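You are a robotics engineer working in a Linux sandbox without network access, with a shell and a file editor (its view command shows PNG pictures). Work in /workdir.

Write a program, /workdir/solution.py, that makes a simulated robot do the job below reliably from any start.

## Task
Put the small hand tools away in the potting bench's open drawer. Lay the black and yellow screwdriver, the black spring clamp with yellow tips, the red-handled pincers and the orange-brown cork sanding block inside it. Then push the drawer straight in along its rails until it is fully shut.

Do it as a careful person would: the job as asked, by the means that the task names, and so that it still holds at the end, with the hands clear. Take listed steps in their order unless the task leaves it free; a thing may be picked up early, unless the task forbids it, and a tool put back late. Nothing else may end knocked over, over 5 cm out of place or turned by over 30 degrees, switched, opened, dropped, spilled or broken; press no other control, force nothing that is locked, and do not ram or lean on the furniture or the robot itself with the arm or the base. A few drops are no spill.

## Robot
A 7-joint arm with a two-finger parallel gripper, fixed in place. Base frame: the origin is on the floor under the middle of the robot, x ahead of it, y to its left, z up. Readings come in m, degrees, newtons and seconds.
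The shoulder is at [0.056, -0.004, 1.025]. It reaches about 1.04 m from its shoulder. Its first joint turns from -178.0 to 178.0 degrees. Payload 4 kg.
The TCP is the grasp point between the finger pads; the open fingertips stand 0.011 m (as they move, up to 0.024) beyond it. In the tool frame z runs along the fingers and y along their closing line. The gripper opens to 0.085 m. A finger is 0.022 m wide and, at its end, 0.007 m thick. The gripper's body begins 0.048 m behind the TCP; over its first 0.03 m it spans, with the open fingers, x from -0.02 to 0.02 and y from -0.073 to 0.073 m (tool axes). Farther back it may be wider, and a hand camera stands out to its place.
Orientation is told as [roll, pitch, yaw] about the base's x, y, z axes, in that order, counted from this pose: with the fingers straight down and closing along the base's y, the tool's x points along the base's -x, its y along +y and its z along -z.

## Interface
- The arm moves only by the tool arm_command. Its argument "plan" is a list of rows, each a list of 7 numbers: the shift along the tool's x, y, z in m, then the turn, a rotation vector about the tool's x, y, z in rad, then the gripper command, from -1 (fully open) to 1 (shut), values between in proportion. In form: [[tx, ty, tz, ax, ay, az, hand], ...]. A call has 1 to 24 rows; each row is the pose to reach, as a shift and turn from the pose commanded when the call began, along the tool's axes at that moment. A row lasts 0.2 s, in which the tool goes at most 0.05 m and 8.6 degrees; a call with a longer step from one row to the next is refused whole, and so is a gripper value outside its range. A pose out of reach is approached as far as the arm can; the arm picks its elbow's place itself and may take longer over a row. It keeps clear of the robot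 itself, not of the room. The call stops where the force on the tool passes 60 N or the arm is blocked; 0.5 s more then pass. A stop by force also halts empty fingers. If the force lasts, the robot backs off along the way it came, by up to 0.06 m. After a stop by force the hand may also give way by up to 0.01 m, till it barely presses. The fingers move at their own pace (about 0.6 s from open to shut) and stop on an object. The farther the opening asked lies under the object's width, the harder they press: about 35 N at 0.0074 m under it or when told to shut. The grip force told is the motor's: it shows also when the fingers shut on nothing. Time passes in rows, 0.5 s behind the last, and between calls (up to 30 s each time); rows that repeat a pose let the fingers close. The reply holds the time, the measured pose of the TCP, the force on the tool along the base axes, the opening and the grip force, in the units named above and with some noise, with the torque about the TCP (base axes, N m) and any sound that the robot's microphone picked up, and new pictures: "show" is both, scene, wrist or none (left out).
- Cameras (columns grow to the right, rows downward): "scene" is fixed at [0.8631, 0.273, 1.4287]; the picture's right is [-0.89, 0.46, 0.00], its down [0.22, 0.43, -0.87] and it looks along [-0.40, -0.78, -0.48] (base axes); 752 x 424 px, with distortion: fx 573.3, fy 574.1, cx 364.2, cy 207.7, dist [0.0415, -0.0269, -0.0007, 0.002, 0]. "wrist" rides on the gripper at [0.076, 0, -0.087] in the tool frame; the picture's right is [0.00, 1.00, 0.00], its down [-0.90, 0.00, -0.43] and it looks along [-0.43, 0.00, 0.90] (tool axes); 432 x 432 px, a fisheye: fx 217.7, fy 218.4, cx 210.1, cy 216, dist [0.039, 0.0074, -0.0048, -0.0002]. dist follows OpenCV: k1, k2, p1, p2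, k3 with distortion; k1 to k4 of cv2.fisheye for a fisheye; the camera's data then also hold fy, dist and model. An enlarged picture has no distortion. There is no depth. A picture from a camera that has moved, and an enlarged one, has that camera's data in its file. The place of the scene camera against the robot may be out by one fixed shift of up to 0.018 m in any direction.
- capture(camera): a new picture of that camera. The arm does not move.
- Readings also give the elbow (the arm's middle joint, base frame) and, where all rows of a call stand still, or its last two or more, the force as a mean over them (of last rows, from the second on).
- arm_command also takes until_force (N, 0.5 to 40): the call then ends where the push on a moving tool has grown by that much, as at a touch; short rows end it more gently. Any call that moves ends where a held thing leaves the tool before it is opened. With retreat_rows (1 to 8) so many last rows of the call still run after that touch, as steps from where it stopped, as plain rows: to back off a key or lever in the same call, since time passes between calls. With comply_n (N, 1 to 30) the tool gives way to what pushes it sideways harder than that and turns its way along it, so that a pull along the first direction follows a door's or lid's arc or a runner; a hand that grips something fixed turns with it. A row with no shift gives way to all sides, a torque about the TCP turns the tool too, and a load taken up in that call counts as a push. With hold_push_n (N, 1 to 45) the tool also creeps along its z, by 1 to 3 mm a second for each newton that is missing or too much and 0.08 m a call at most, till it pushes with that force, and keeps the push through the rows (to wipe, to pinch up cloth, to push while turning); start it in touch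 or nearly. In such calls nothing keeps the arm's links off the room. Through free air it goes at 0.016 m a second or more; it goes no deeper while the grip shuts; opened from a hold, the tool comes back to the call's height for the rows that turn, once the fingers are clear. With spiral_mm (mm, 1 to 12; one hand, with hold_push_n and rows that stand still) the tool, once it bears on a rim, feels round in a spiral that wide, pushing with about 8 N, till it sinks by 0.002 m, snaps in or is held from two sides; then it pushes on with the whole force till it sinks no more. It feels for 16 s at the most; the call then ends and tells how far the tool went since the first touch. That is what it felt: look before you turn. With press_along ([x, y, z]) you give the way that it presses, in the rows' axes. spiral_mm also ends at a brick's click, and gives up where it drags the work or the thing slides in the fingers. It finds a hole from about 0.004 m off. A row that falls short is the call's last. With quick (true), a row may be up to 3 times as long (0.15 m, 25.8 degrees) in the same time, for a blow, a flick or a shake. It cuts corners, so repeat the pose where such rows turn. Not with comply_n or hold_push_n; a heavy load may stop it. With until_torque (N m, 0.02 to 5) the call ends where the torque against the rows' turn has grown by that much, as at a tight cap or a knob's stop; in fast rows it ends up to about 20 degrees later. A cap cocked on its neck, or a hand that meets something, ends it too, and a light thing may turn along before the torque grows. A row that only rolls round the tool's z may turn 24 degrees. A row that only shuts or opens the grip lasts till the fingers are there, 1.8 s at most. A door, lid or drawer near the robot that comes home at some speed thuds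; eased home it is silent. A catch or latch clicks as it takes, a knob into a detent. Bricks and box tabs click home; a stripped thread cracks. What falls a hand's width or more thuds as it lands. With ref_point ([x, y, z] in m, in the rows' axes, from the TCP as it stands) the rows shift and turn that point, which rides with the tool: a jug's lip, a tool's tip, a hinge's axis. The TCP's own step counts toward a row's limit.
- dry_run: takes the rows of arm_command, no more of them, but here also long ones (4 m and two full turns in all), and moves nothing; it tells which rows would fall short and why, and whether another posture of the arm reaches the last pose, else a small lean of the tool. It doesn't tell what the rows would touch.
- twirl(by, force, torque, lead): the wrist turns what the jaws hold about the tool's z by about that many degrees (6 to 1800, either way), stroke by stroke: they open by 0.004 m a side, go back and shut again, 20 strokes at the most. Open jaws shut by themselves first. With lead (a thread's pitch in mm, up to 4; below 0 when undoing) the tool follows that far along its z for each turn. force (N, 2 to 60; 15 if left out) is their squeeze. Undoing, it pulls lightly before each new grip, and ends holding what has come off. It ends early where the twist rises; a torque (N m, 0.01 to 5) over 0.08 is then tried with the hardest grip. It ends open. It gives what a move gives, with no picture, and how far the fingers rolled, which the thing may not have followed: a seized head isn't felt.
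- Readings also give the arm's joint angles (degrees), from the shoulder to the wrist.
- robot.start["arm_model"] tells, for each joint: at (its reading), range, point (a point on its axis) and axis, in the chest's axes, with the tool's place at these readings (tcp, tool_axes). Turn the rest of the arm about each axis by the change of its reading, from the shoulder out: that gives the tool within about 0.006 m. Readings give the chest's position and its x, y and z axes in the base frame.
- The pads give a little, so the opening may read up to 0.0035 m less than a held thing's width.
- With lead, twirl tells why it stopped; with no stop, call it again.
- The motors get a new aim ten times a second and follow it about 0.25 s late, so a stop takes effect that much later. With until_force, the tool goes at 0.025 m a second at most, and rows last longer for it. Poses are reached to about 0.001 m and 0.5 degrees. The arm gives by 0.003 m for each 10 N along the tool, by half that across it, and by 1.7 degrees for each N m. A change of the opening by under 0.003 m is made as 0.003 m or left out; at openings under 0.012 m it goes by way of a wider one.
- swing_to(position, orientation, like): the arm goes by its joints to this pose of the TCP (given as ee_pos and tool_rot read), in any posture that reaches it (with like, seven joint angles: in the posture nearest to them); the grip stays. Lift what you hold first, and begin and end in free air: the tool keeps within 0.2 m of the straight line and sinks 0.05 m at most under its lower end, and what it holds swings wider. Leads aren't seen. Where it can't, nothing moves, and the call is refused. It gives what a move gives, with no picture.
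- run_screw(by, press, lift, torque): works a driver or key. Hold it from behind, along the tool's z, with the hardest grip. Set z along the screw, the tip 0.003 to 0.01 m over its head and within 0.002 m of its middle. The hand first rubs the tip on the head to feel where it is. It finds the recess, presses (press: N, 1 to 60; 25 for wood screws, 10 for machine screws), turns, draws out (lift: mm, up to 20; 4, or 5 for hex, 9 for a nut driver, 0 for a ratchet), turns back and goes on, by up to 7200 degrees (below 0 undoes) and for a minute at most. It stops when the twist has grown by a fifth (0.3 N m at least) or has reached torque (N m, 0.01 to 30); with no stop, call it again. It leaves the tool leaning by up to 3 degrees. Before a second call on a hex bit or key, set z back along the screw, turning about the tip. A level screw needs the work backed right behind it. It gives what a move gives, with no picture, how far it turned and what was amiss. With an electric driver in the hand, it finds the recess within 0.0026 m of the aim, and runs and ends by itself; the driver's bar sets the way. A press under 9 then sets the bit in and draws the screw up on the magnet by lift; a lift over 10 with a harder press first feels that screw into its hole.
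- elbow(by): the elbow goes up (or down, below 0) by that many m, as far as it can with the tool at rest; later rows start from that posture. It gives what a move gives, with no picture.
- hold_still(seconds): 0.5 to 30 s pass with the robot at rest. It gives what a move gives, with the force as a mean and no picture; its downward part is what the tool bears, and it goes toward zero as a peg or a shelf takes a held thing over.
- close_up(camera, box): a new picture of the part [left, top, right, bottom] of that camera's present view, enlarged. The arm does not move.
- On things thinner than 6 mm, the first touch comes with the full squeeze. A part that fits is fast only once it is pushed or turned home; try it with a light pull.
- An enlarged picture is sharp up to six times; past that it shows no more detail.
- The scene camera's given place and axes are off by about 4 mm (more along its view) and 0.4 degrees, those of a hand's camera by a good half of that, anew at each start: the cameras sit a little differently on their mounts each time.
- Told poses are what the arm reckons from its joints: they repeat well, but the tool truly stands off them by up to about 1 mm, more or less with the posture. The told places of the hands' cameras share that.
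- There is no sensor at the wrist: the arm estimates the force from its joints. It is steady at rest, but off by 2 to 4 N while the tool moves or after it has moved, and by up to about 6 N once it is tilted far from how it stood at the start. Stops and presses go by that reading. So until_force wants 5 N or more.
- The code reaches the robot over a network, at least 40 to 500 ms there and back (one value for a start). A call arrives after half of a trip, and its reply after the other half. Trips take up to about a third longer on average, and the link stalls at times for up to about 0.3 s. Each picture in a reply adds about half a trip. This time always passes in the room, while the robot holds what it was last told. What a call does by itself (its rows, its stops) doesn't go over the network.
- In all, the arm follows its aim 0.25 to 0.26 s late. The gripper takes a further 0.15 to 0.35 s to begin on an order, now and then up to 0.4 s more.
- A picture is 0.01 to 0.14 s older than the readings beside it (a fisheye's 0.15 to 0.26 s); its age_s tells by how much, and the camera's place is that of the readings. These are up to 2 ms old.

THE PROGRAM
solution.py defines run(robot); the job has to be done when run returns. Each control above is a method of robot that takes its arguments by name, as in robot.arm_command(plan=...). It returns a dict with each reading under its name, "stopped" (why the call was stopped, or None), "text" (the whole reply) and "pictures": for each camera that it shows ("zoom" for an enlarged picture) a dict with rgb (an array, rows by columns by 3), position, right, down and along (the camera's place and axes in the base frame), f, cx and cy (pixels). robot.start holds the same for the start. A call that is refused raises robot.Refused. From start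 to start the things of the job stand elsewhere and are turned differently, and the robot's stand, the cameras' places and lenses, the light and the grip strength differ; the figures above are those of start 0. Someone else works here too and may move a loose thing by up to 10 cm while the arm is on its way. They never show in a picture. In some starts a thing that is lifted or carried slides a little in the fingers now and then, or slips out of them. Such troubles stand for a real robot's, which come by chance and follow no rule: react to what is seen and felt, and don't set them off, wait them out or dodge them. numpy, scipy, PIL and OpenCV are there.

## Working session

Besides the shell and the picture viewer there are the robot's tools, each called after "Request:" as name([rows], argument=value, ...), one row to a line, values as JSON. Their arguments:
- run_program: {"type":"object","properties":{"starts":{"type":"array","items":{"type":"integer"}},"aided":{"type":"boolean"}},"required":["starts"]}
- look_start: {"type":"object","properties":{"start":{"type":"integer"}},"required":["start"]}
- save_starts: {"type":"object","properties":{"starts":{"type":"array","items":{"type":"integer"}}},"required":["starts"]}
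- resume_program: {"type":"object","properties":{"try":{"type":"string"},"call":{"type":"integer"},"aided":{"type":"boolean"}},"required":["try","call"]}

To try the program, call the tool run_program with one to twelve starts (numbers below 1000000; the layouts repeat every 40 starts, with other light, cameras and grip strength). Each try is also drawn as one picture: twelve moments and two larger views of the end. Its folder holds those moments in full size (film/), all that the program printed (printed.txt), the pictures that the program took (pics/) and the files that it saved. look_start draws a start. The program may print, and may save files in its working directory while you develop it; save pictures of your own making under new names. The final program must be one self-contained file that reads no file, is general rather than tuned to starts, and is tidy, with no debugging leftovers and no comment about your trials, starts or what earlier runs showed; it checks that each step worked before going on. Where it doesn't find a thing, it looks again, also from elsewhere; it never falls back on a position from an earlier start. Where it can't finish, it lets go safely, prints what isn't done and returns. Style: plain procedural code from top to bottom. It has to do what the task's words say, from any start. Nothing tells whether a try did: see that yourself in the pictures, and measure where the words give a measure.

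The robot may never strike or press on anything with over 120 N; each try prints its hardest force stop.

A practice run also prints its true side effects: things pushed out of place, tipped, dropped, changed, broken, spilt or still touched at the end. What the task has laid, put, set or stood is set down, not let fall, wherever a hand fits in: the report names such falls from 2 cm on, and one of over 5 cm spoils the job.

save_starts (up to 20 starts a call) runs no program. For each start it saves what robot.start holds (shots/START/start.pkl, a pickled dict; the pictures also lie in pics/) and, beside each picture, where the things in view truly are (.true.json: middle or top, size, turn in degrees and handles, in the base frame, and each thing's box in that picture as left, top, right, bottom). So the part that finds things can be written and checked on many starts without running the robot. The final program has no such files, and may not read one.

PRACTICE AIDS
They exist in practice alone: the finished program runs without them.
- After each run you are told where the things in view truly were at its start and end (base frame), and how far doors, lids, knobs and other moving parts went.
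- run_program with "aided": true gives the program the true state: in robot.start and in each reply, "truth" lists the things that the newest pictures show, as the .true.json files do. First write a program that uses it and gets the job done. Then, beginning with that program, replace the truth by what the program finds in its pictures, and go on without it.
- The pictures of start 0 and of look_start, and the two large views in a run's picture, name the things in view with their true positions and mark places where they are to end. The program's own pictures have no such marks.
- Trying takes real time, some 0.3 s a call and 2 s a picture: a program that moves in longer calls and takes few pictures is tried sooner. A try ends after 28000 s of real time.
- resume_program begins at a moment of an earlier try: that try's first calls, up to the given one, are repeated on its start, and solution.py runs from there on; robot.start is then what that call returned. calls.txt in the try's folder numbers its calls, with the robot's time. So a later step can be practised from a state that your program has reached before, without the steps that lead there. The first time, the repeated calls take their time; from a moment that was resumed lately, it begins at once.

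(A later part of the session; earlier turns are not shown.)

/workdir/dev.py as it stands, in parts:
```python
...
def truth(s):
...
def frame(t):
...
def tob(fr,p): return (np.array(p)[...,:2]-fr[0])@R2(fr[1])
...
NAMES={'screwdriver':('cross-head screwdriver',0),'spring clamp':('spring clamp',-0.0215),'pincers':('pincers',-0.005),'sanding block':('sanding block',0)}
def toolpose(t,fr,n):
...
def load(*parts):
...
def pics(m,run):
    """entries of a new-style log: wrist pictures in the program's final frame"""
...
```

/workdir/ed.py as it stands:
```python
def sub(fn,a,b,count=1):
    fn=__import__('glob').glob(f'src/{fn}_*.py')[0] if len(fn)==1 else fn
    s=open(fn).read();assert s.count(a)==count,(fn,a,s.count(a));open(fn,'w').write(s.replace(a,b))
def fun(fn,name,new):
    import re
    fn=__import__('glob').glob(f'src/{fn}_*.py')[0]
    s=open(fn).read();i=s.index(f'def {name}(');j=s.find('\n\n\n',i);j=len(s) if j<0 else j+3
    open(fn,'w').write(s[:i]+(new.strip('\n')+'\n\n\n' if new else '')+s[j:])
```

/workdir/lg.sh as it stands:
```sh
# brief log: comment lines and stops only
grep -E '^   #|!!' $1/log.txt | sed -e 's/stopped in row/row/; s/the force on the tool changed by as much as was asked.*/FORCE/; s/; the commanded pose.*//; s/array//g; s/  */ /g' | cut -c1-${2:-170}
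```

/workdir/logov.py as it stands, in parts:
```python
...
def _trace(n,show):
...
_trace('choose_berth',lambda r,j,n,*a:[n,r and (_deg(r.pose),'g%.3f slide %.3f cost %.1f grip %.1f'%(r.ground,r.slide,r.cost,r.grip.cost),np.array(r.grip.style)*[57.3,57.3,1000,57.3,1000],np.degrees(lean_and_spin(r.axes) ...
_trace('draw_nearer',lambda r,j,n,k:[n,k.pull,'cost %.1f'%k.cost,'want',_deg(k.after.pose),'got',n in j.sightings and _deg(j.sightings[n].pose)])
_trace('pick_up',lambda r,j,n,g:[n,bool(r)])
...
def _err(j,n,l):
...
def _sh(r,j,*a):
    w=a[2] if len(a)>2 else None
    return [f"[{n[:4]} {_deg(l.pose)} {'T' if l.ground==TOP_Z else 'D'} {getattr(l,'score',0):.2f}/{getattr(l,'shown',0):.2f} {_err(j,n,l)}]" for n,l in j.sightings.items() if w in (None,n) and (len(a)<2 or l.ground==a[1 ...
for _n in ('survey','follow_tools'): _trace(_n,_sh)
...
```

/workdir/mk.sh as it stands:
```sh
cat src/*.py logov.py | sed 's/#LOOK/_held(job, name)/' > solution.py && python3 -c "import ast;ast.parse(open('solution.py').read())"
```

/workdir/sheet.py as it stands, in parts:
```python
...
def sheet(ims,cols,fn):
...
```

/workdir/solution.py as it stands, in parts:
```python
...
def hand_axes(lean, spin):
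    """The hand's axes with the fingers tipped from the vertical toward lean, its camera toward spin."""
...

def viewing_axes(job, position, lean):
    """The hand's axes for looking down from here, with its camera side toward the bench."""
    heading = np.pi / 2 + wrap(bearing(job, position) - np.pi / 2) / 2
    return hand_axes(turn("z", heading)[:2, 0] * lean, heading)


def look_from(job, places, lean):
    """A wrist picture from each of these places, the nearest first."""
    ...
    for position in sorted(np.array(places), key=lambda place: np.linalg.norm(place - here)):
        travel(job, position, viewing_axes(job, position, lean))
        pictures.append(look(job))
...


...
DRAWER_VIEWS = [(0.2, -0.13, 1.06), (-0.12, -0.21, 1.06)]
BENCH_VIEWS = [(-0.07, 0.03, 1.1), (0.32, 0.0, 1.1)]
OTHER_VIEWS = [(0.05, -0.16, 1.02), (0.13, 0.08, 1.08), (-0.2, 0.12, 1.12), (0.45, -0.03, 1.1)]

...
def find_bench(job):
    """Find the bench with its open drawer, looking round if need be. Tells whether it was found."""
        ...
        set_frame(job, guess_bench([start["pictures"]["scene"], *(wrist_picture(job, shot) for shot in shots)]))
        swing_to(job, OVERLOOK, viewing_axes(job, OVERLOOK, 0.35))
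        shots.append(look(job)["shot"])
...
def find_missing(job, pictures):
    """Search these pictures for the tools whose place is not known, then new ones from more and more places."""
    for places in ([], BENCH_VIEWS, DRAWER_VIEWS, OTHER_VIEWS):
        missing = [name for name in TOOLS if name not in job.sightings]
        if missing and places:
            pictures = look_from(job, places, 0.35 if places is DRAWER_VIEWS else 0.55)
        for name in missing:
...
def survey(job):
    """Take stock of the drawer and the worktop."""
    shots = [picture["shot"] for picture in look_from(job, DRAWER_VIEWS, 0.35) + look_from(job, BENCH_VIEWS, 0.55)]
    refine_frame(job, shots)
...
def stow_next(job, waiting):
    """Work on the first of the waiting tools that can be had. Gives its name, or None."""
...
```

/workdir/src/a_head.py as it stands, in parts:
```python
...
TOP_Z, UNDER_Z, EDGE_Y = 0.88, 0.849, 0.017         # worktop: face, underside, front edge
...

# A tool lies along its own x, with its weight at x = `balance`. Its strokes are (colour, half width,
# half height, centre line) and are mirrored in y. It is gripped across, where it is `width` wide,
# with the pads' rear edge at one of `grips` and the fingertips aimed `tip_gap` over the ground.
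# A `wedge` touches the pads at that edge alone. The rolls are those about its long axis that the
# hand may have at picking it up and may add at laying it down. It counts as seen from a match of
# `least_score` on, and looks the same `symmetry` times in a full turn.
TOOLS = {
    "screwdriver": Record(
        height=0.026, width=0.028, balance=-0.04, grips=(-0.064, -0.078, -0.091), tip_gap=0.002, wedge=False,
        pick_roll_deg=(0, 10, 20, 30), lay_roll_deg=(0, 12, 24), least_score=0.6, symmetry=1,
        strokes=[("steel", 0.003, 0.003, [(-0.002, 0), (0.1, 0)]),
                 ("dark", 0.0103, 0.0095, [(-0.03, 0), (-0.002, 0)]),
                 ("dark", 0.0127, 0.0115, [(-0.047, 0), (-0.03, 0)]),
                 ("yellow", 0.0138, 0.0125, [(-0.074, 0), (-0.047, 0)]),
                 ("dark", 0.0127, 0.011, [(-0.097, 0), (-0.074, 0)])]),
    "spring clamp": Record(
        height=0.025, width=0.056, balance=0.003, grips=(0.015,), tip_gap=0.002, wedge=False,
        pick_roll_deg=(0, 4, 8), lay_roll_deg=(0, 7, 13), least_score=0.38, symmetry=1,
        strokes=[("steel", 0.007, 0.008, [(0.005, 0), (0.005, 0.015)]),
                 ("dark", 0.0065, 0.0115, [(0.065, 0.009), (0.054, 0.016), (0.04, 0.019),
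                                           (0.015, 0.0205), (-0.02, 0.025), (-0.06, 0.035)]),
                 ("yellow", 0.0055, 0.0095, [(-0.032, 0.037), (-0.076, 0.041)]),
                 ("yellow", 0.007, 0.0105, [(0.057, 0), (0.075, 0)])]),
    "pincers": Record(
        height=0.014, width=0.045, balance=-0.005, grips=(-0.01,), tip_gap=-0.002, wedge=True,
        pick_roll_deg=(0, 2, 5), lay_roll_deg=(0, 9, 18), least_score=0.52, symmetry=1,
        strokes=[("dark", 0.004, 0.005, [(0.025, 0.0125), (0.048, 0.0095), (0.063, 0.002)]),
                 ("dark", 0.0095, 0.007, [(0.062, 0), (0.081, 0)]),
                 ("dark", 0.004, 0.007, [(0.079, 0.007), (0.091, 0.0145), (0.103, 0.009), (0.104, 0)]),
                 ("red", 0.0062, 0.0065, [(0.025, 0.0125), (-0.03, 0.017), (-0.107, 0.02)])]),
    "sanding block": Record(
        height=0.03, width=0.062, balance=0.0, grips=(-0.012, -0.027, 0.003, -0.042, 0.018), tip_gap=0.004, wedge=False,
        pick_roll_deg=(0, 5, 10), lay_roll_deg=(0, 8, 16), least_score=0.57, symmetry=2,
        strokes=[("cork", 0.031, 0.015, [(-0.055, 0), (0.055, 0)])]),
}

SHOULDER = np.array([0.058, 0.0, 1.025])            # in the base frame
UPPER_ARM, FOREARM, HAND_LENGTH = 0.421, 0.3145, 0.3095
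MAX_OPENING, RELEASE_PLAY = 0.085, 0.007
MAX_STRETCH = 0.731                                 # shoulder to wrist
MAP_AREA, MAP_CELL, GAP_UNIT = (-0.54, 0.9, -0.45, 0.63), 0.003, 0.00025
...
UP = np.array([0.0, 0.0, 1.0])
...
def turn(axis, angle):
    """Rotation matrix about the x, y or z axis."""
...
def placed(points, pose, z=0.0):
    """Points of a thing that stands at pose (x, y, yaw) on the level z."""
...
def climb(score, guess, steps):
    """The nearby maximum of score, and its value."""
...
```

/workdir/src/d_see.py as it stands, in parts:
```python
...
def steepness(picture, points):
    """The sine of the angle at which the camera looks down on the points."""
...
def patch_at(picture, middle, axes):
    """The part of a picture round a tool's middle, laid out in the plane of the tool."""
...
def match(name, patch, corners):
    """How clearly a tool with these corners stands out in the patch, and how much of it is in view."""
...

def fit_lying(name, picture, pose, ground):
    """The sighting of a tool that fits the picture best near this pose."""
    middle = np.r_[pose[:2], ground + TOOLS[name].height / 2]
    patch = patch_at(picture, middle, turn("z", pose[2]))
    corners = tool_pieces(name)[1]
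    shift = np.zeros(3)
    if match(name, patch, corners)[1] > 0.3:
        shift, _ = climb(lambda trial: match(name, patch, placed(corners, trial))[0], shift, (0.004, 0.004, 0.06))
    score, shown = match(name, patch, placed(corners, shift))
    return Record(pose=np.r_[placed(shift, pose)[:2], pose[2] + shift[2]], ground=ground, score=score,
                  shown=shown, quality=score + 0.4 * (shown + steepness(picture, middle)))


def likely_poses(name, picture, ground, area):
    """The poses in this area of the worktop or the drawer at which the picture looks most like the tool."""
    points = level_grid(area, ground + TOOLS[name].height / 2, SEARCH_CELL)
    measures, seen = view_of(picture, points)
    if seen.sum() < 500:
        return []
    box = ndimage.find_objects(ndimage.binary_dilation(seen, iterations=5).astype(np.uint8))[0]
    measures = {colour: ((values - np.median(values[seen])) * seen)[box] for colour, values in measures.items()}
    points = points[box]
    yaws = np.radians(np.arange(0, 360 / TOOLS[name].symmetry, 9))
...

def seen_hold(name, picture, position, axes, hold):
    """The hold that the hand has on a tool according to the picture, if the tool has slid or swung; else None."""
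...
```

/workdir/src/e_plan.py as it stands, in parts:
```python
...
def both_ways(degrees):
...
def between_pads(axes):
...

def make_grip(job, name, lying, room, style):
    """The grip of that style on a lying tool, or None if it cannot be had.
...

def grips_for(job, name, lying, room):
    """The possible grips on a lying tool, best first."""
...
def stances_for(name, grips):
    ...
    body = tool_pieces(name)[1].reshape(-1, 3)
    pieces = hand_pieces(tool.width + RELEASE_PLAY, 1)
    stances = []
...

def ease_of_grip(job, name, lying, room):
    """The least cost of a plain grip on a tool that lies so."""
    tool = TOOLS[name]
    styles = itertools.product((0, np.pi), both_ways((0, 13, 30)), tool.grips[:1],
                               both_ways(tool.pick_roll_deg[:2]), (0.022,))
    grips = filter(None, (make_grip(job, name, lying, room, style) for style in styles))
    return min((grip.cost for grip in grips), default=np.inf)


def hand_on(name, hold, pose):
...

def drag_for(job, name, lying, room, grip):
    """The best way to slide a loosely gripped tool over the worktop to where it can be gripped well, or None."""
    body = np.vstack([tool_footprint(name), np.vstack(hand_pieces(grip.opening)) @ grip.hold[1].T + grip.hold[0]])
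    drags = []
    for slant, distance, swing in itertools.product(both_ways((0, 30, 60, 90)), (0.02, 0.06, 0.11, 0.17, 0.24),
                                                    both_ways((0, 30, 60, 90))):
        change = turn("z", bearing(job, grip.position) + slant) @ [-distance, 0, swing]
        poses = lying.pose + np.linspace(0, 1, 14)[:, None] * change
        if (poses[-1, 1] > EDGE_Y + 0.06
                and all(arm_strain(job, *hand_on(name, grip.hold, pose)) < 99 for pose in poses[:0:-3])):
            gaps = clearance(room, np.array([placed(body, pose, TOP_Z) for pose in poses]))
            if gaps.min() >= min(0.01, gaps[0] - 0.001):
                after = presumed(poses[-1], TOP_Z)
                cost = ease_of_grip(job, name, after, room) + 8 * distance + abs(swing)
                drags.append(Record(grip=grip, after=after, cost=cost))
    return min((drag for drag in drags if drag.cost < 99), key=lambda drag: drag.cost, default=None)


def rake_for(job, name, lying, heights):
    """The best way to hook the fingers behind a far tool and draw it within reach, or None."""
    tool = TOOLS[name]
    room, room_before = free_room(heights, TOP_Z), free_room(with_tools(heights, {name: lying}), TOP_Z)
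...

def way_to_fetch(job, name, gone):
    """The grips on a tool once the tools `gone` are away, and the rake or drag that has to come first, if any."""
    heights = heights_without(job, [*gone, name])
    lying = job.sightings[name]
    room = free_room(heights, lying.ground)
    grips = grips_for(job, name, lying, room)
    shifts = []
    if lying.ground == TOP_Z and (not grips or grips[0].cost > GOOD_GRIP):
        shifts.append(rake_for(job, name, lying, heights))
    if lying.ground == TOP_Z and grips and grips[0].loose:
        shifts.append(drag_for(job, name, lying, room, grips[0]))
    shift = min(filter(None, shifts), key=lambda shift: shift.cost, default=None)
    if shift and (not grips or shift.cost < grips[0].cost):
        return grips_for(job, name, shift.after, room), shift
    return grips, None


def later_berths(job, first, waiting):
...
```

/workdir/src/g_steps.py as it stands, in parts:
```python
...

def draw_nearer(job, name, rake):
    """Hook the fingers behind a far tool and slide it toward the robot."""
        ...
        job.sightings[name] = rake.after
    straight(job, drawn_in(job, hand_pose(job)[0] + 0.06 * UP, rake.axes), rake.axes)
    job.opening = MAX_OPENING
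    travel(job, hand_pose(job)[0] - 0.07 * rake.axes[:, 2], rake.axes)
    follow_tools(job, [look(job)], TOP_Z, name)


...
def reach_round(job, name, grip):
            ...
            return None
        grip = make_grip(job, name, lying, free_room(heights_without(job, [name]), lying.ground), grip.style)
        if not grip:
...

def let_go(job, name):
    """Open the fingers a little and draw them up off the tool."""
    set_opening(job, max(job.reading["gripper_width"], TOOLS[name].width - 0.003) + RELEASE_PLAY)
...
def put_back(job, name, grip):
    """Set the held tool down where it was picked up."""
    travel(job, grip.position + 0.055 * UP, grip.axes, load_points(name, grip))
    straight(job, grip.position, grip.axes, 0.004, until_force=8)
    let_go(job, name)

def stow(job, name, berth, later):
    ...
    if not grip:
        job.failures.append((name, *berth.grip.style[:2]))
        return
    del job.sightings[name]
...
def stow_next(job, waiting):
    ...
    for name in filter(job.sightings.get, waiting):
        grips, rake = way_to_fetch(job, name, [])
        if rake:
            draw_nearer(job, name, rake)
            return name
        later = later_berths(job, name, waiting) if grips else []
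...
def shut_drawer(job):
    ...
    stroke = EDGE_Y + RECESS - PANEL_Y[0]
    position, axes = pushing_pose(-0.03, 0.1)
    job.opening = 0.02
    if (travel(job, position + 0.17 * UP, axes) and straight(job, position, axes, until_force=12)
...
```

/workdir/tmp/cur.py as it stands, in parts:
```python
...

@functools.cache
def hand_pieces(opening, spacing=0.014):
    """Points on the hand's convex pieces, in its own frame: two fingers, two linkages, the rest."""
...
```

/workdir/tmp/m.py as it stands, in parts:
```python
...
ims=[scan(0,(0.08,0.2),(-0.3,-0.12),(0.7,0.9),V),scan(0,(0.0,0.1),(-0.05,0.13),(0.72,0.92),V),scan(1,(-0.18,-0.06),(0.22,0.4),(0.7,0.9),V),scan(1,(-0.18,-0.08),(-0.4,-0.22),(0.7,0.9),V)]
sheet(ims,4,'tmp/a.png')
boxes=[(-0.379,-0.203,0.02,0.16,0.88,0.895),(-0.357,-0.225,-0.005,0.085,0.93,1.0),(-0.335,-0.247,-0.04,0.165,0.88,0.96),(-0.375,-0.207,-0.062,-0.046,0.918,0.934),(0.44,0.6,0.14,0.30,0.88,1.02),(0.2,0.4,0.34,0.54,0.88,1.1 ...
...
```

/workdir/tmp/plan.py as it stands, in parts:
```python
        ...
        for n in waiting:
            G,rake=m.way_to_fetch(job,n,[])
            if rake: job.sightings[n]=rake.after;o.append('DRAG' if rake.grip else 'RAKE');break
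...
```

```bash
cd /workdir && cat > tmp/a.py <<'E'
from dev import *
m=load('abce');np.set_printoptions(precision=3,suppress=True)
top=m.box_heights([m.WORKTOP]+m.VICE);cv2.circle(top,tuple(np.round(m.map_cells([0.52,0.225])).astype(int)),29,1.02,-1)
ims=[]
for s in range(28):
    t=truth(s);fr=frame(t);sh=tob(fr,m.SHOULDER)
    im=np.repeat((np.clip((top-0.8)*900,0,255)).astype(np.uint8)[...,None],3,2)
    for n,c in zip(m.TOOLS,[(255,255,0),(0,255,0),(255,60,60),(255,160,0)]):
        cv2.fillPoly(im,[np.round(m.map_cells(m.placed(m.tool_outline(n),toolpose(t,fr,n)))).astype(np.int32)],c)
    for r in (0.71,0.9): cv2.circle(im,tuple(np.round(m.map_cells(sh)).astype(int)),int(r/0.003),(0,160,255),1)
    im=im[140:290,50:400][::-1].copy();im=cv2.resize(im,None,fx=0.7,fy=0.7,interpolation=cv2.INTER_AREA);cv2.putText(im,str(s),(5,15),0,0.5,(255,0,255));ims.append(im)
    if s in (7,19,14,6): print(s,sh,toolpose(t,fr,'pincers'))
sheet(ims,4,'tmp/a.png')
E
python3 - < tmp/a.py
```

```text
6 [-0.03  -0.571] [ 0.497  0.069 -3.054]
7 [ 0.088 -0.621] [ 0.479  0.066 -2.967]
14 [-0.011 -0.621] [ 0.413  0.091 -3.072]
19 [-0.163 -0.562] [0.333 0.091 2.409]
```

View /workdir/tmp/a.png

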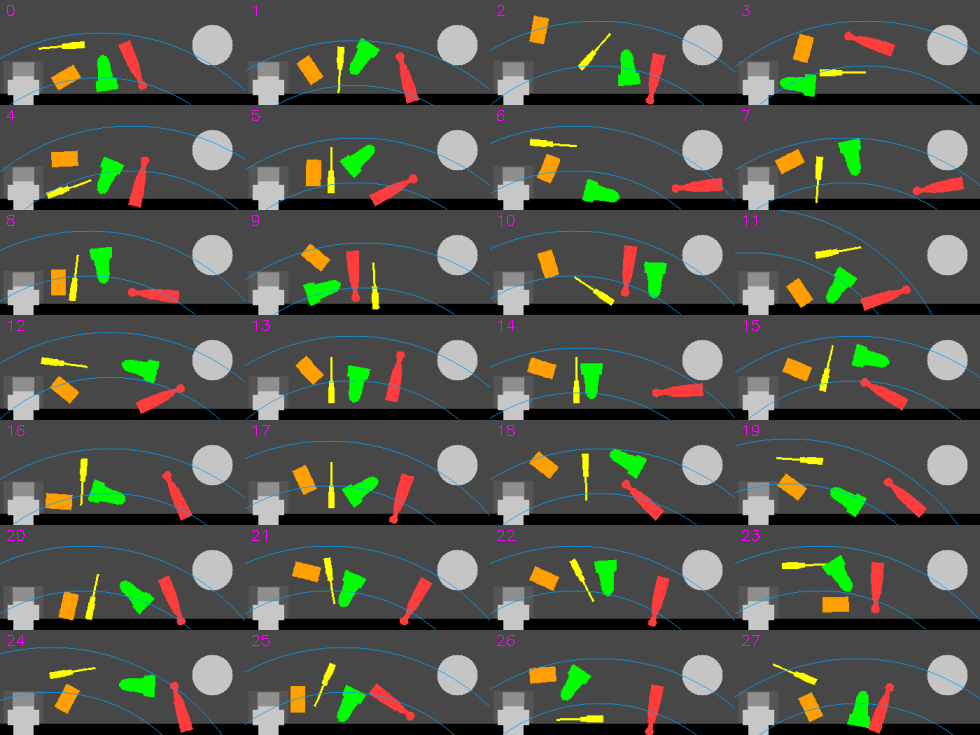

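```bash
cd /workdir && python3 - <<'E'
from ed import *
import re
s=open('src/a_head.py').read()
i=s.index('# A tool lies along its own x');j=s.index('SHOULDER = ')
s=s[:i]+'''# A tool lies along its own x, with its weight at x = `balance`. Its strokes are (colour, half width,
# half height, centre line) and are mirrored in y. It counts as seen from a match of `least_score`
# on, and looks the same `symmetry` times in a full turn. It may be laid down rolled about its long
# axis by one of `lay_roll_deg`.
Tool = functools.partial(Record, symmetry=1, hinge=0.0, drag_by=None)

# A part is gripped across, with the pads' rear edge at one of `stations`, the fingertips aimed
# `tip_gap` over the ground and the hand rolled by one of `roll_deg`. A wedge touches that edge alone.
Part = functools.partial(Record, wedge=False)

TOOLS = {
    "screwdriver": Tool(
        height=0.026, balance=-0.04, least_score=0.6, lay_roll_deg=(0, 12, 24),
        lift_by=Part(width=0.028, stations=(-0.064, -0.078, -0.091), tip_gap=0.002, roll_deg=(0, 10, 20, 30)),
        strokes=[("steel", 0.003, 0.003, [(-0.002, 0), (0.1, 0)]),
                 ("dark", 0.0103, 0.0095, [(-0.03, 0), (-0.002, 0)]),
                 ("dark", 0.0127, 0.0115, [(-0.047, 0), (-0.03, 0)]),
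                 ("yellow", 0.0138, 0.0125, [(-0.074, 0), (-0.047, 0)]),
                 ("dark", 0.0127, 0.011, [(-0.097, 0), (-0.074, 0)])]),
    "spring clamp": Tool(
        height=0.025, balance=0.003, least_score=0.38, lay_roll_deg=(0, 7, 13),
        lift_by=Part(width=0.056, stations=(0.015,), tip_gap=0.002, roll_deg=(0, 4, 8)),
        strokes=[("steel", 0.007, 0.008, [(0.005, 0), (0.005, 0.015)]),
                 ("dark", 0.0065, 0.0115, [(0.065, 0.009), (0.054, 0.016), (0.04, 0.019),
                                           (0.015, 0.0205), (-0.02, 0.025), (-0.06, 0.035)]),
                 ("yellow", 0.0055, 0.0095, [(-0.032, 0.037), (-0.076, 0.041)]),
                 ("yellow", 0.007, 0.0105, [(0.057, 0), (0.075, 0)])]),
    "pincers": Tool(
        height=0.014, balance=-0.005, least_score=0.52, lay_roll_deg=(0, 9, 18), hinge=0.0735,
        lift_by=Part(width=0.045, stations=(-0.01,), tip_gap=-0.002, roll_deg=(0, 2, 5), wedge=True),
        drag_by=Part(width=0.022, stations=(0.058,), tip_gap=0.001, roll_deg=(0, 8, 16, 22)),
        strokes=[("dark", 0.004, 0.005, [(0.025, 0.0125), (0.048, 0.0095), (0.063, 0.002)]),
                 ("dark", 0.0095, 0.007, [(0.062, 0), (0.081, 0)]),
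                 ("dark", 0.004, 0.007, [(0.079, 0.007), (0.091, 0.0145), (0.103, 0.009), (0.104, 0)]),
                 ("red", 0.0062, 0.0065, [(0.025, 0.0125), (-0.03, 0.017), (-0.107, 0.02)])]),
    "sanding block": Tool(
        height=0.03, balance=0.0, least_score=0.57, lay_roll_deg=(0, 8, 16), symmetry=2,
        lift_by=Part(width=0.062, stations=(-0.012, -0.027, 0.003, -0.042, 0.018), tip_gap=0.004, roll_deg=(0, 5, 10)),
        strokes=[("cork", 0.031, 0.015, [(-0.055, 0), (0.055, 0)])]),
}

'''+s[j:]
open('src/a_head.py','w').write(s)

fun('e','make_grip','''
def make_grip(job, name, lying, room, part, style):
    """The grip of that style on a part of a lying tool, or None if it cannot be had.

    `position` and `axes` are the hand's when shut; `hold` tells the same about the tool's middle.
    While it is open, a rolled hand must stand higher by `rise`.
    """
    height = TOOLS[name].height
    flip, pitch, station, roll, play = style
    hold_axes = turn("x", roll) @ turn("z", flip) @ turn("x", np.pi) @ turn("y", pitch)
    opening = min(round(part.width + play + 0.06 * lying.gape, 3), MAX_OPENING)
    lowest, lowest_open = [(np.vstack(hand_pieces(width, 1)[:4]) @ hold_axes[2]).min()
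                           for width in (part.width, opening)]
    offset = between_pads(hold_axes) * (part.tip_gap - height / 2 - lowest)
    pad = (PAD_OUTLINE + tip_reach(part.width) * UP) @ hold_axes.T + offset
    offset[0] += station + 0.06 * lying.gape * part.wedge - (pad[:, 0] + 300 * pad[:, 2] ** 2).min()
    position = placed(offset, lying.pose, lying.ground + height / 2)
    axes = turn("z", lying.pose[2]) @ hold_axes
    strain = float(arm_strain(job, position + 0.015 * UP, axes))
    if strain > 99 or (np.vstack(hand_pieces(opening, 1)[4:]) @ axes[2]).min() + offset[2] < height / 2 + 0.012:
        return None
    rise = max(lowest - lowest_open, 0) * between_pads(axes)
    hand = np.vstack(hand_pieces(opening)) @ axes.T + position + rise
    gap = clearance(room, np.vstack([hand, hand + between_pads(axes) * (height + 0.015)]))
    if gap < 0.003:
        return None
    edge_height = 0.022 * max(-hold_axes[0, 2], 0) + part.width * abs(roll)
    looseness = part.wedge * min((edge_height / 0.0018) ** 2, 12 + 500 * edge_height)
    cost = (strain + crowding(gap) + looseness + (pitch / 0.55) ** 2 + (0.022 - play) * 200
            + (roll * part.width / height / 0.2) ** 2 + ((station - part.stations[0]) / 0.025) ** 2
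            + 1.5 * job.failures.count((name, flip, pitch)))
    return Record(position=position, axes=axes, opening=opening, rise=rise, hold=(offset, hold_axes),
                  cost=cost, loose=looseness > 3, part=part, style=style)
''')
fun('e','grips_for','''
def grips_for(job, name, lying, room, part):
    """The possible grips on a part of a lying tool, best first; loose ones only where they are the best."""
    grips = []
    for basis in itertools.product((0, np.pi), np.radians(PITCHES_DEG), part.stations):
        variants = [make_grip(job, name, lying, room, part, (*basis, roll, play))
                    for roll in both_ways(part.roll_deg) for play in (0.022, 0.012)]
        grips += sorted(filter(None, variants), key=lambda grip: grip.cost)[:1]
    grips.sort(key=lambda grip: grip.cost)
    return [grip for grip in grips if grips[0].loose or not grip.loose][:20]
''')
sub('e','tool.width + RELEASE_PLAY','tool.lift_by.width + RELEASE_PLAY',2)
fun('e','ease_of_grip','''
def ease_of_grip(job, name, lying, room):
    """The least cost of a plain grip for lifting a tool that lies so."""
    part = TOOLS[name].lift_by
    styles = itertools.product((0, np.pi), both_ways((0, 13, 30)), part.stations[:1],
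                               both_ways(part.roll_deg[:2]), (0.022,))
    grips = filter(None, (make_grip(job, name, lying, room, part, style) for style in styles))
    return min((grip.cost for grip in grips), default=np.inf)
''')
fun('e','drag_for','''
def drag_for(job, name, lying, room, grip):
    """The best way to slide a tool over the worktop with this grip, to where it can be lifted well; or None."""
    body = np.vstack([tool_footprint(name), np.vstack(hand_pieces(grip.opening)) @ grip.hold[1].T + grip.hold[0]])
    best, least = None, 99
    for distance, swing, slant in itertools.product((0.02, 0.06, 0.11, 0.17, 0.24, 0.32), both_ways((0, 30, 60, 90)),
                                                    both_ways((0, 20, 40, 55, 70, 90))):
        effort = 8 * distance + abs(swing)
        change = turn("z", bearing(job, np.r_[lying.pose[:2], 0]) + slant) @ [-distance, 0, swing]
        poses = lying.pose + np.linspace(0, 1, 16)[:, None] * change
        ends = [placed([(-0.06, 0, 0), (0.06, 0, 0)], pose)[:, 1].min() for pose in poses[::3]]
        if (effort > least or min(ends) < min(ends[0], EDGE_Y + 0.03)
                or any(arm_strain(job, *hand_on(name, grip.hold, pose)) > 99 for pose in poses[:0:-3])):
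            continue
        gaps = clearance(room, np.array([placed(body, pose, TOP_Z) for pose in poses]))
        after = presumed(poses[-1], TOP_Z)
        cost = effort + ease_of_grip(job, name, after, room) if gaps.min() >= min(0.01, gaps[0]) else np.inf
        if cost < least:
            best, least = Record(grip=grip, after=after, cost=cost), cost
    return best
''')
fun('e','way_to_fetch','''
def way_to_fetch(job, name, gone):
    """The grips on a tool once the tools `gone` are away, and the rake or drag that has to come first, if any."""
    tool, lying = TOOLS[name], job.sightings[name]
    heights = heights_without(job, [*gone, name])
    room = free_room(heights, lying.ground)
    grips = grips_for(job, name, lying, room, tool.lift_by)
    if lying.ground == TOP_Z and (not grips or grips[0].cost > GOOD_GRIP or grips[0].loose):
        shifts = [rake_for(job, name, lying, heights)]
        if tool.drag_by:
            shifts += [drag_for(job, name, lying, room, grip)
                       for grip in grips_for(job, name, lying, room, tool.drag_by)[:2]]
        shift = min(filter(None, shifts), key=lambda shift: shift.cost, default=None)
        if shift and (not grips or shift.cost < grips[0].cost):
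            return grips_for(job, name, shift.after, room, tool.lift_by), shift
    return grips, None
''')

sub('b','''@functools.cache
def tool_outline(''','''def gaping(name, gape):
    """The corners of a tool whose halves are spread about its hinge by this angle."""
    corners = tool_pieces(name)[1]
    sides = np.sign(corners[..., 1].mean(1, keepdims=True).round(4))
    return corners + (sides * np.abs((corners[..., 0] - TOOLS[name].hinge) * gape / 2))[..., None] * (0, 1, 0)


@functools.cache
def tool_outline(''')
fun('d','fit_lying','''
def fit_lying(name, picture, pose, ground):
    """The sighting of a tool that fits the picture best near this pose."""
    tool = TOOLS[name]
    middle = np.r_[pose[:2], ground + tool.height / 2]
    patch = patch_at(picture, middle, turn("z", pose[2]))

    def likeness(trial):
        return match(name, patch, placed(gaping(name, trial[3]), trial))

    fit, steps = np.zeros(4), (0.004, 0.004, 0.06, 0.04)
    if likeness(fit)[1] > 0.3:
        fit[:3], score = climb(lambda trial: likeness([*trial, 0])[0], fit[:3], steps[:3])
        if tool.hinge:
            spread = max((fit + np.array([0, -tool.hinge * side, side, 1]) * gape for side in (-0.5, 0, 0.5)
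                          for gape in np.arange(0.05, 0.65, 0.06)), key=likeness)
            if likeness(spread)[0] > score + 0.03:
                fit, _ = climb(lambda trial: likeness(trial)[0], spread, steps)
    score, shown = likeness(fit)
    return Record(pose=np.r_[placed(fit[:3], pose)[:2], pose[2] + fit[2]], ground=ground, gape=abs(fit[3]),
                  score=score, shown=shown, quality=score + 0.4 * (shown + steepness(picture, middle)))
''')
fun('d','seen_hold','')

# ---- steps
sub('g','def draw_nearer(job, name, rake):','def rake_nearer(job, name, rake):')
sub('g','lying.ground), grip.style)','lying.ground), grip.part, grip.style)')
fun('g','pick_up','''
def take_hold(job, name, grip):
    """Shut the fingers on a lying tool. Gives the grip, or None with the hand clear if it is not as expected."""
    style = grip.style
    grip = reach_round(job, name, grip)
    if grip:
        if grip.rise[2] > 0.001:
            set_opening(job, grip.part.width + 0.004)
            straight(job, grip.position + 0.2 * grip.rise, grip.axes)
        set_opening(job, 0)
        if abs(job.reading["gripper_width"] - grip.part.width) < 0.008 and job.sightings[name].gape < 0.1:
            return grip
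        let_go(job, name, grip.opening)
    job.failures.append((name, *style[:2]))
    return None


def pick_up(job, name, grip):
    """Grip a tool and lift it. Gives the grip, or None; a tool that slides in the fingers is set down again."""
    grip = take_hold(job, name, grip)
    if not grip:
        return None
    width = job.reading["gripper_width"]
    straight(job, drawn_in(job, grip.position + 0.055 * UP, grip.axes), grip.axes, 0.012)
    if is_holding(job) and grip.part.wedge and job.reading["gripper_width"] < width - 0.0009:
        put_back(job, name, grip)
    return grip if is_holding(job) else None


def drag_nearer(job, name, drag):
    """Grip a tool and slide it over the worktop to where it can be lifted well."""
    grip = take_hold(job, name, drag.grip)
    if grip:
        position, axes = hand_on(name, grip.hold, drag.after.pose)
        straight(job, grip.position + 0.003 * UP, grip.axes)
        straight(job, position + 0.003 * UP, axes, 0.01, until_force=12)
        let_go(job, name, grip.opening)
        job.sightings[name] = drag.after
        look_again(job, name)
''')
fun('g','let_go','''
def let_go(job, name, opening):
    """Open the fingers that far, or a little more than they are, and draw them up off the tool."""
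    set_opening(job, max(job.reading["gripper_width"] + RELEASE_PLAY, opening))
    position, axes = aimed_pose(job)
    straight(job, drawn_in(job, position + between_pads(axes) * TOOLS[name].height, axes), axes, 0.01)
''')
sub('g','''            let_go(job, name)
            return True''','''            let_go(job, name, berth.grip.part.width + 0.004)
            return True''')
sub('g','''    travel(job, grip.position + 0.055 * UP, grip.axes, load_points(name, grip))
    straight(job, grip.position, grip.axes, 0.004, until_force=8)
    let_go(job, name)''','''    if np.linalg.norm(hand_pose(job)[0] - grip.position) > 0.07:
        travel(job, grip.position + 0.055 * UP, grip.axes, load_points(name, grip))
    straight(job, grip.position + grip.rise, grip.axes, 0.004, until_force=8)
    let_go(job, name, grip.opening)''')
sub('g','''    straight(job, drawn_in(job, hand_pose(job)[0] + 0.06 * UP, rake.axes), rake.axes)
    job.opening = MAX_OPENING
    travel(job, hand_pose(job)[0] - 0.07 * rake.axes[:, 2], rake.axes)
    follow_tools(job, [look(job)], TOP_Z, name)
''','''    look_again(job, name)
''')
sub('g','def rake_nearer(','''def look_again(job, name):
    """Draw the hand back from a tool on the worktop and see where that lies now."""
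    rise_clear(job)
    position, axes = hand_pose(job)
    job.opening = MAX_OPENING
    travel(job, position - 0.06 * axes[:, 2], axes)
    follow_tools(job, [look(job)], TOP_Z, name)


def rake_nearer(''')
sub('g','''        job.failures.append((name, *berth.grip.style[:2]))
''','')
sub('g','''        grips, rake = way_to_fetch(job, name, [])
        if rake:
            draw_nearer(job, name, rake)
''','''        grips, shift = way_to_fetch(job, name, [])
        if shift:
            (drag_nearer if shift.grip else rake_nearer)(job, name, shift)
''')
sub('g','''    position, axes = pushing_pose(-0.03, 0.1)
''','''    position, axes = min((pushing_pose(-0.025, lean) for lean in (0.1, 0.0, -0.1, -0.2, -0.3)),
                         key=lambda pose: max(0.3 - np.linalg.norm(pose[0] - HAND_LENGTH * pose[1][:, 2] - job.shoulder), 0))
''')
sub('logov.py',"_trace('draw_nearer',lambda r,j,n,k:[n,k.pull,","for _n in ('rake_nearer','drag_nearer'): _trace(_n,lambda r,j,n,k:[n,k.grip and np.array(k.grip.style)*[57.3,57.3,1000,57.3,1000],")
sub('logov.py',"{_err(j,n,l)}]","{_err(j,n,l)}{' gape%.2f'%l.gape if l.gape else ''}]")
E
python3 - 0 6 7 19 14 < tmp/plan.py & python3 - 1 9 10 24 3 < tmp/plan.py; wait
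```

```text
6 [-0.03 -0.57] 43s |sc 11/8.5 p0 r30 |sp 6/0.4 p-20 r0 DRAG |pi 6/2.3 p-6 r0 |sa 9/2.3 p-30 r-5
9 [ 0.12 -0.62] 56s |sc 3/0.0 p6 r0 |sp 5/2.2 p6 r4 DRAG |pi 8/0.2 p6 r0 |sa 6/2.5 p-40 r0
7 [ 0.09 -0.62] 41s |sc 3/0.5 p-20 r0 |sp 6/0.6 p-20 r0 DRAG DRAG |pi 13/4.4 p-6 r0 RAKE |sa 6/1.4 p20 r5
10 [-0.03 -0.57] 56s |sc 2/0.5 p13 r0 |sp 5/0.4 p-20 r0 DRAG |pi 14/1.7 p-6 r0 |sa 3/0.8 p-20 r0
19 [-0.16 -0.56] 58s |sc 6/5.5 p-0 r-20 |sp 8/0.8 p0 r-4 DRAG |pi 11/0.3 p6 r0 |sa 2/0.3 p-6 r0
24 [-0.17 -0.55] 54s |sc 5/4.2 p20 r20 RAKE |sp 7/1.1 p-20 r-4 DRAG |pi 12/1.1 p30 r0 |sa 1/0.4 p-6 r0
14 [-0.01 -0.62] 39s |sc 6/3.6 p20 r0 |sp 1/0.2 p-13 r0 DRAG |pi 9/1.7 p-0 r0 |sa 10/7.1 p30 r-10
3 [ 0.17 -0.57] 51s |sc 3/0.9 p6 r10 |sp 8/1.0 p6 r-4 DRAG |pi 4/0.5 p20 r0 |sa 4/2.4 p30 r0
```

```bash
cd /workdir && python3 - <<'E'
from ed import *
sub('g','''    position, axes = min((pushing_pose(-0.025, lean) for lean in (0.1, 0.0, -0.1, -0.2, -0.3)),
                         key=lambda pose: max(0.3 - np.linalg.norm(pose[0] - HAND_LENGTH * pose[1][:, 2] - job.shoulder), 0))
''','''    for lean in (0.1, 0.0, -0.1, -0.2, -0.3):
        position, axes = pushing_pose(-0.025, lean)
        if arm_strain(job, position, axes) < 99:
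            break
''')
sub('g','''OTHER_VIEWS = [(0.05, -0.16, 1.02), (0.13, 0.08, 1.08), (-0.2, 0.12, 1.12), (0.45, -0.03, 1.1)]''','''LOW_VIEWS = [(0.17, -0.17, 0.89), (-0.08, -0.17, 0.89)]
OTHER_VIEWS = [(0.13, 0.08, 1.08), (-0.2, 0.12, 1.12), (0.45, -0.03, 1.1)]''')
sub('g','''    for places in ([], BENCH_VIEWS, DRAWER_VIEWS, OTHER_VIEWS):''','''    for places in ([], BENCH_VIEWS, DRAWER_VIEWS, OTHER_VIEWS, LOW_VIEWS):''')
sub('g','look_from(job, places, 0.35 if places is DRAWER_VIEWS else 0.55)','look_from(job, places)')
sub('g','DRAWER_VIEWS, 0.35)','DRAWER_VIEWS)',2)
sub('g','BENCH_VIEWS, 0.55)','BENCH_VIEWS)',2)
sub('g','OVERLOOK, 0.35)','OVERLOOK)',3)
sub('f','def look_from(job, places, lean):','def look_from(job, places):')
sub('f','viewing_axes(job, position, lean))','viewing_axes(job, position))')
sub('f','def viewing_axes(job, position, lean):','def viewing_axes(job, position):')
sub('f','''    return hand_axes(turn("z", heading)[:2, 0] * lean, heading)''','''    return hand_axes(turn("z", heading)[:2, 0] * (0.35 if position[1] < -0.1 else 0.55), heading)''')
E
cat > tmp/exp5.py <<'E'

def do_job(job):
    global lay_down
    find_bench(job);survey(job);good=lay_down
    def lay_down(job,name,berth):
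        travel(job,np.array([0.04,-0.06,0.95]),hand_axes((0,0),np.pi/2)@turn('y',berth.grip.style[1]));straight(job,np.array([0.04,-0.09,0.84]),hand_pose(job)[1],0.01,until_force=10)
        set_opening(job,0.085);return False
    stow_next(job,['sanding block']);lay_down=good
    stow_next(job,['sanding block'])
E
sh mk.sh; cat tmp/exp5.py >> solution.py
```

```text
(no output)
```

Request:
run_program(starts=[20], aided=true)

```text
start 20: the program ran to its end; ended at 132 s after 50 calls; force stops 0; side effects: none; picture: runs/019_start20/film.png
truly, at the start (base frame, m): cross-head screwdriver middle [0.566, 0.454, 0.893], turned 33.0 degrees; left potting bench drawer inside top [0.483, 0.382, 0.727], turned -45.0 degrees; spring clamp middle [0.677, 0.338, 0.892], turned 92.0 degrees; pincers middle [0.8, 0.197, 0.887], turned -113.0 degrees; sanding block middle [0.465, 0.501, 0.895], turned 32.0 degrees; left potting bench drawer middle [0.414, 0.314, 0.759], slid to 0.3 (shut 0.0, open 0.385); vice screw bar middle [0.239, 0.55, 0.926], turned to 0.0 degrees (shut 0.0, open 200.0); masking tape middle [0.527, 0.186, 0.739], turned -45.0 degrees; vice jaw middle [0.292, 0.603, 0.95], slid to 0.0 (shut 0.0, open 0.08); folding rule middle [0.308, 0.377, 0.744], turned -45.0 degrees
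truly, at the end (base frame, m): cross-head screwdriver middle [0.566, 0.454, 0.893], turned 33.0 degrees; left potting bench drawer inside top [0.483, 0.382, 0.727], turned -45.0 degrees; spring clamp middle [0.677, 0.338, 0.892], turned 92.0 degrees; pincers middle [0.8, 0.197, 0.887], turned -113.0 degrees; sanding block middle [0.507, 0.369, 0.742], turned 53.0 degrees; left potting bench drawer middle [0.414, 0.314, 0.759], slid to 0.3 (shut 0.0, open 0.385); pincers handle middle [0.788, 0.209, 0.887], turned to 0.0 degrees (shut 0.0, open 35.0); plant label middle [0.898, 0.304, 0.881], turned 45.0 degrees; clay plant pot middle [1.003, 0.168, 0.95], turned 45.0 degrees; masking tape middle [0.527, 0.186, 0.739], turned -45.0 degrees
truly, parts that move: left potting bench drawer slides from 0 (shut) to 385 (open) mm: 300 at the start, 300 to 300 on the way, 300 at the end; vice screw bar turns from 0 (shut) to 200 (open) degrees: 0 at the start, 0 to 0 on the way, 0 at the end; vice jaw slides from 0 (shut) to 80 (open) mm: 0 at the start, 0 to 0 on the way, 0 at the end; pincers handle turns from 0 (shut) to 35 (open) degrees: 0 at the start, 0 to 0 on the way, 0 at the end
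The four tools are in the drawer and it is shut.
```

```bash
cd /workdir && sh lg.sh runs/019_start20 170 | sed -n 6,30p
```

```text
 # choose_berth sanding block (([ 48., -84., 90.]), 'g0.727 slide 0.000 cost 0.2 grip 0.0', ([ 0., 6., -12., 0., 22.]), ([0., 6.]))
 # follow_tools [sand [-96.7 75. 77. ] T 0.89/1.00 err[1.8 1. 0. ]]
 # follow_tools [sand [-97.2 72. 77.1] T 0.84/1.00 err[-1.3 0.8 0.2]]
 # pick_up sanding block True
 # held sanding block [-2. 0. 16.] tilt 1
 # follow_tools LOST
 # find_missing [scre [ 8.1 110. 77.9] T 0.87/1.00 err[-1.2 0.2 -0.1]] [spri [185.8 123.9 137.2] T 0.72/0.95 err[-1.1 -1.9 0.2]] [pinc [353.1 93.6 291.9] T 0.78/1.00 err[
 # choose_berth sanding block (([ 39., -66., 100.]), 'g0.727 slide 0.000 cost 1.1 grip 0.8', ([ 0. , 20.001, 3. , 0. , 22. ]), ([-3., 20.]))
 # follow_tools [sand [ 40.3 -88. 90. ] D 0.88/1.00 err[0.3 0.5 1. ]]
 # follow_tools [sand [ 40.4 -87.9 89.9] D 0.84/0.73 err[0.4 0.4 1. ]]
 # pick_up sanding block True
 # held sanding block [-14. -1. 5.] tilt 0
 # held sanding block [-15. 1. 43.] tilt 61
41 119.0 straight<lay_down:sanding block<stow:sanding block [ 37. -54.8 854.3] F [0.5, 0.7, 0.0] w 0.0235 3.0 [ 17 33 -23 109 15 22 7] !! row 7: the held thing left the t
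 # lay_down sanding block False
 # follow_tools LOST
 # find_missing [scre [ 8.1 110. 77.9] T 0.87/1.00 err[-1.2 0.2 -0.1]] [spri [185.8 123.9 137.2] T 0.72/0.95 err[-1.1 -1.9 0.2]] [pinc [353.1 93.6 291.9] T 0.78/1.00 err[
```

```bash
cd /workdir && grep -E "^(3[6-9]|4[0-2]) " runs/019_start20/log.txt | sed 's/:sanding block//g' | cut -c1-150; cat > tmp/a.py <<'E'
from dev import *
import glob
L=pickle.load(open('runs/019_start20/log.pkl','rb'))
ims=[e['pictures']['wrist']['rgb'] for e in L if e['n'] in (38,40)]
sheet(ims,2,'tmp/a.png')
E
python3 - < tmp/a.py
```

```text
36 109.6 set_opening<take_hold<pick_up [ 40.5 -76.7 751.2] F [-0.4, -0.1, 1.0] w 0.062 27.8 [ 30  42  -6 117  15   1  -4]
37 111.4 straight<pick_up<stow [ 41.  -77.1 806.6] F [0.7, 0.6, -0.8] w 0.062 27.6 [ 27  35 -11 116  14  10  -3]
39 114.0 travel<lay_down<stow [ 36.7 -54.8 949.9] F [-0.1, -0.1, -1.4] w 0.062 27.0 [ 12  25 -30 101  10  38  11]
41 119.0 straight<lay_down<stow [ 37.  -54.8 854.3] F [0.5, 0.7, 0.0] w 0.0235 3.0 [ 17  33 -23 109  15  22   7] !! stopped in row 7: the held thing l
42 120.6 straight<rise_clear<stow [ 36.9 -54.8 970.2] F [0.2, 0.4, -1.5] w 0.0 22.7 [ 11  23 -30  99   9  41  12]
```

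View /workdir/tmp/a.png

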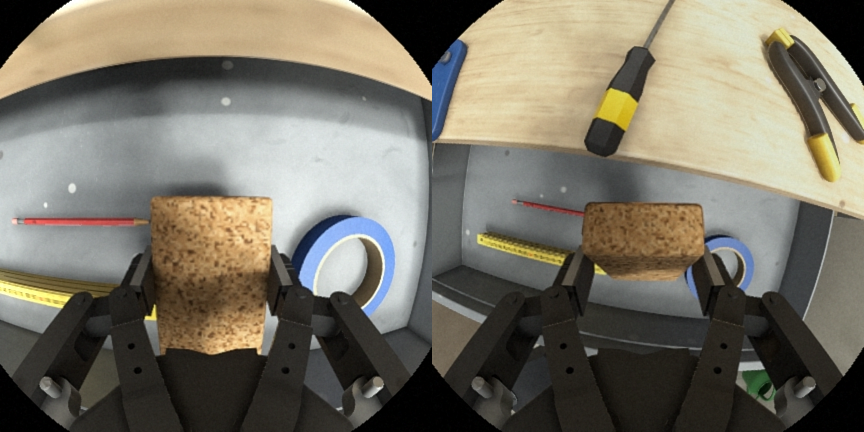

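```bash
cd /workdir && cat > tmp/hold.py <<'E'
from dev import *
import glob,itertools
m=load('abcdf');R={}
for f in sorted(glob.glob('runs/01[129]_*/log.pkl')):
    run=f.split('/')[1];hold=None
    for e in pics(m,run):
        if not e.who[0].startswith('_held'): continue
        n=e.who[0].split(':')[1];t=e.e['truth'][NAMES[n][0]];P,A=m.hand_pose(e.job)
        c=(np.r_[tob(e.fr,t['centre']),t['centre'][2]]-P)@A
        if e.who[1].startswith('stow'):
            pose=toolpose(e.e['truth'],e.fr,n);T=m.turn('z',pose[2]);z=(0.88 if P[2]>0.9 else 0.727)+m.TOOLS[n].height/2+0.055
            hold=((P-np.r_[pose[:2],z])@T,T.T@A);c0=(np.r_[tob(e.fr,t['centre']),z]-P)@A
        if P[2]<0.9 and not e.who[1].startswith('stow'): continue
        patch=m.patch_at(e.get(),P-A@hold[1].T@hold[0],A@hold[1].T);C=m.tool_pieces(n)[1]
        s0,shown=m.match(n,patch,C)
        s1=max(m.match(n,patch,C+d)[0] for d in itertools.product((-0.004,0,0.004),(-0.0015,0,0.0015),(0,-0.003)))
        R.setdefault((n,bool(np.linalg.norm(c-c0)>0.008)),[]).append('%.2f/%.2f/%.1f'%(s1,s0,shown))
for k in sorted(R): print(k,*sorted(R[k]))
E
python3 - < tmp/hold.py
```

```text
('pincers', False) 0.47/0.45/0.5 0.56/0.39/0.6 0.58/0.41/0.6 0.68/0.53/0.5 0.69/0.69/0.7 0.74/0.56/0.5 0.74/0.74/0.6 0.75/0.70/0.7 0.76/0.60/0.5 0.78/0.72/0.5 0.78/0.74/0.6 0.79/0.76/0.6 0.80/0.77/0.6
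('pincers', True) 0.37/0.31/0.6 0.53/0.51/0.6
('sanding block', False) 0.70/0.69/0.5 0.71/0.71/0.5 0.75/0.73/0.4 0.76/0.76/0.3 0.78/0.78/0.4 0.79/0.76/0.5 0.79/0.79/0.5 0.80/0.79/0.5 0.81/0.78/0.5 0.81/0.81/0.5 0.81/0.81/0.5 0.82/0.77/0.5 0.82/0.82/0.5 0.82/0.82/0.6 0.83/0.81/0.5 0.83/0.83/0.5 0.83/0.83/0.6
('sanding block', True) 0.47/0.45/0.3 0.75/0.71/0.4
('screwdriver', False) 0.43/0.40/0.3 0.46/0.43/0.2 0.51/0.43/0.3 0.54/0.49/0.3 0.57/0.52/0.3 0.57/0.57/0.3 0.58/0.55/0.3 0.58/0.58/0.3 0.60/0.53/0.3 0.61/0.58/0.2 0.65/0.60/0.3 0.65/0.60/0.5 0.66/0.59/0.5 0.67/0.62/0.5 0.67/0.67/0.5 0.67/0.67/0.7 0.72/0.67/0.6 0.72/0.68/0.3 0.74/0.65/0.5 0.75/0.64/0.7 0.76/0.75/0.5 0.77/0.66/0.5 0.77/0.66/0.5 0.77/0.68/0.7
('screwdriver', True) 0.25/0.23/0.6 0.27/0.23/0.5 0.27/0.26/0.6 0.31/0.27/0.5 0.32/0.29/0.5 0.36/0.34/0.5 0.37/0.34/0.5 0.38/0.37/0.5 0.43/0.41/0.3 0.49/0.48/0.3 0.51/0.44/0.2
('spring clamp', False) 0.38/0.36/0.4 0.40/0.38/0.4 0.42/0.39/0.4 0.43/0.37/0.4 0.43/0.38/0.4 0.52/0.51/0.4 0.54/0.52/0.5 0.56/0.51/0.8 0.56/0.54/0.4 0.58/0.56/0.8 0.59/0.52/0.4 0.60/0.57/0.4 0.61/0.57/0.4 0.64/0.63/0.4 0.64/0.64/0.8 0.69/0.67/0.8
```

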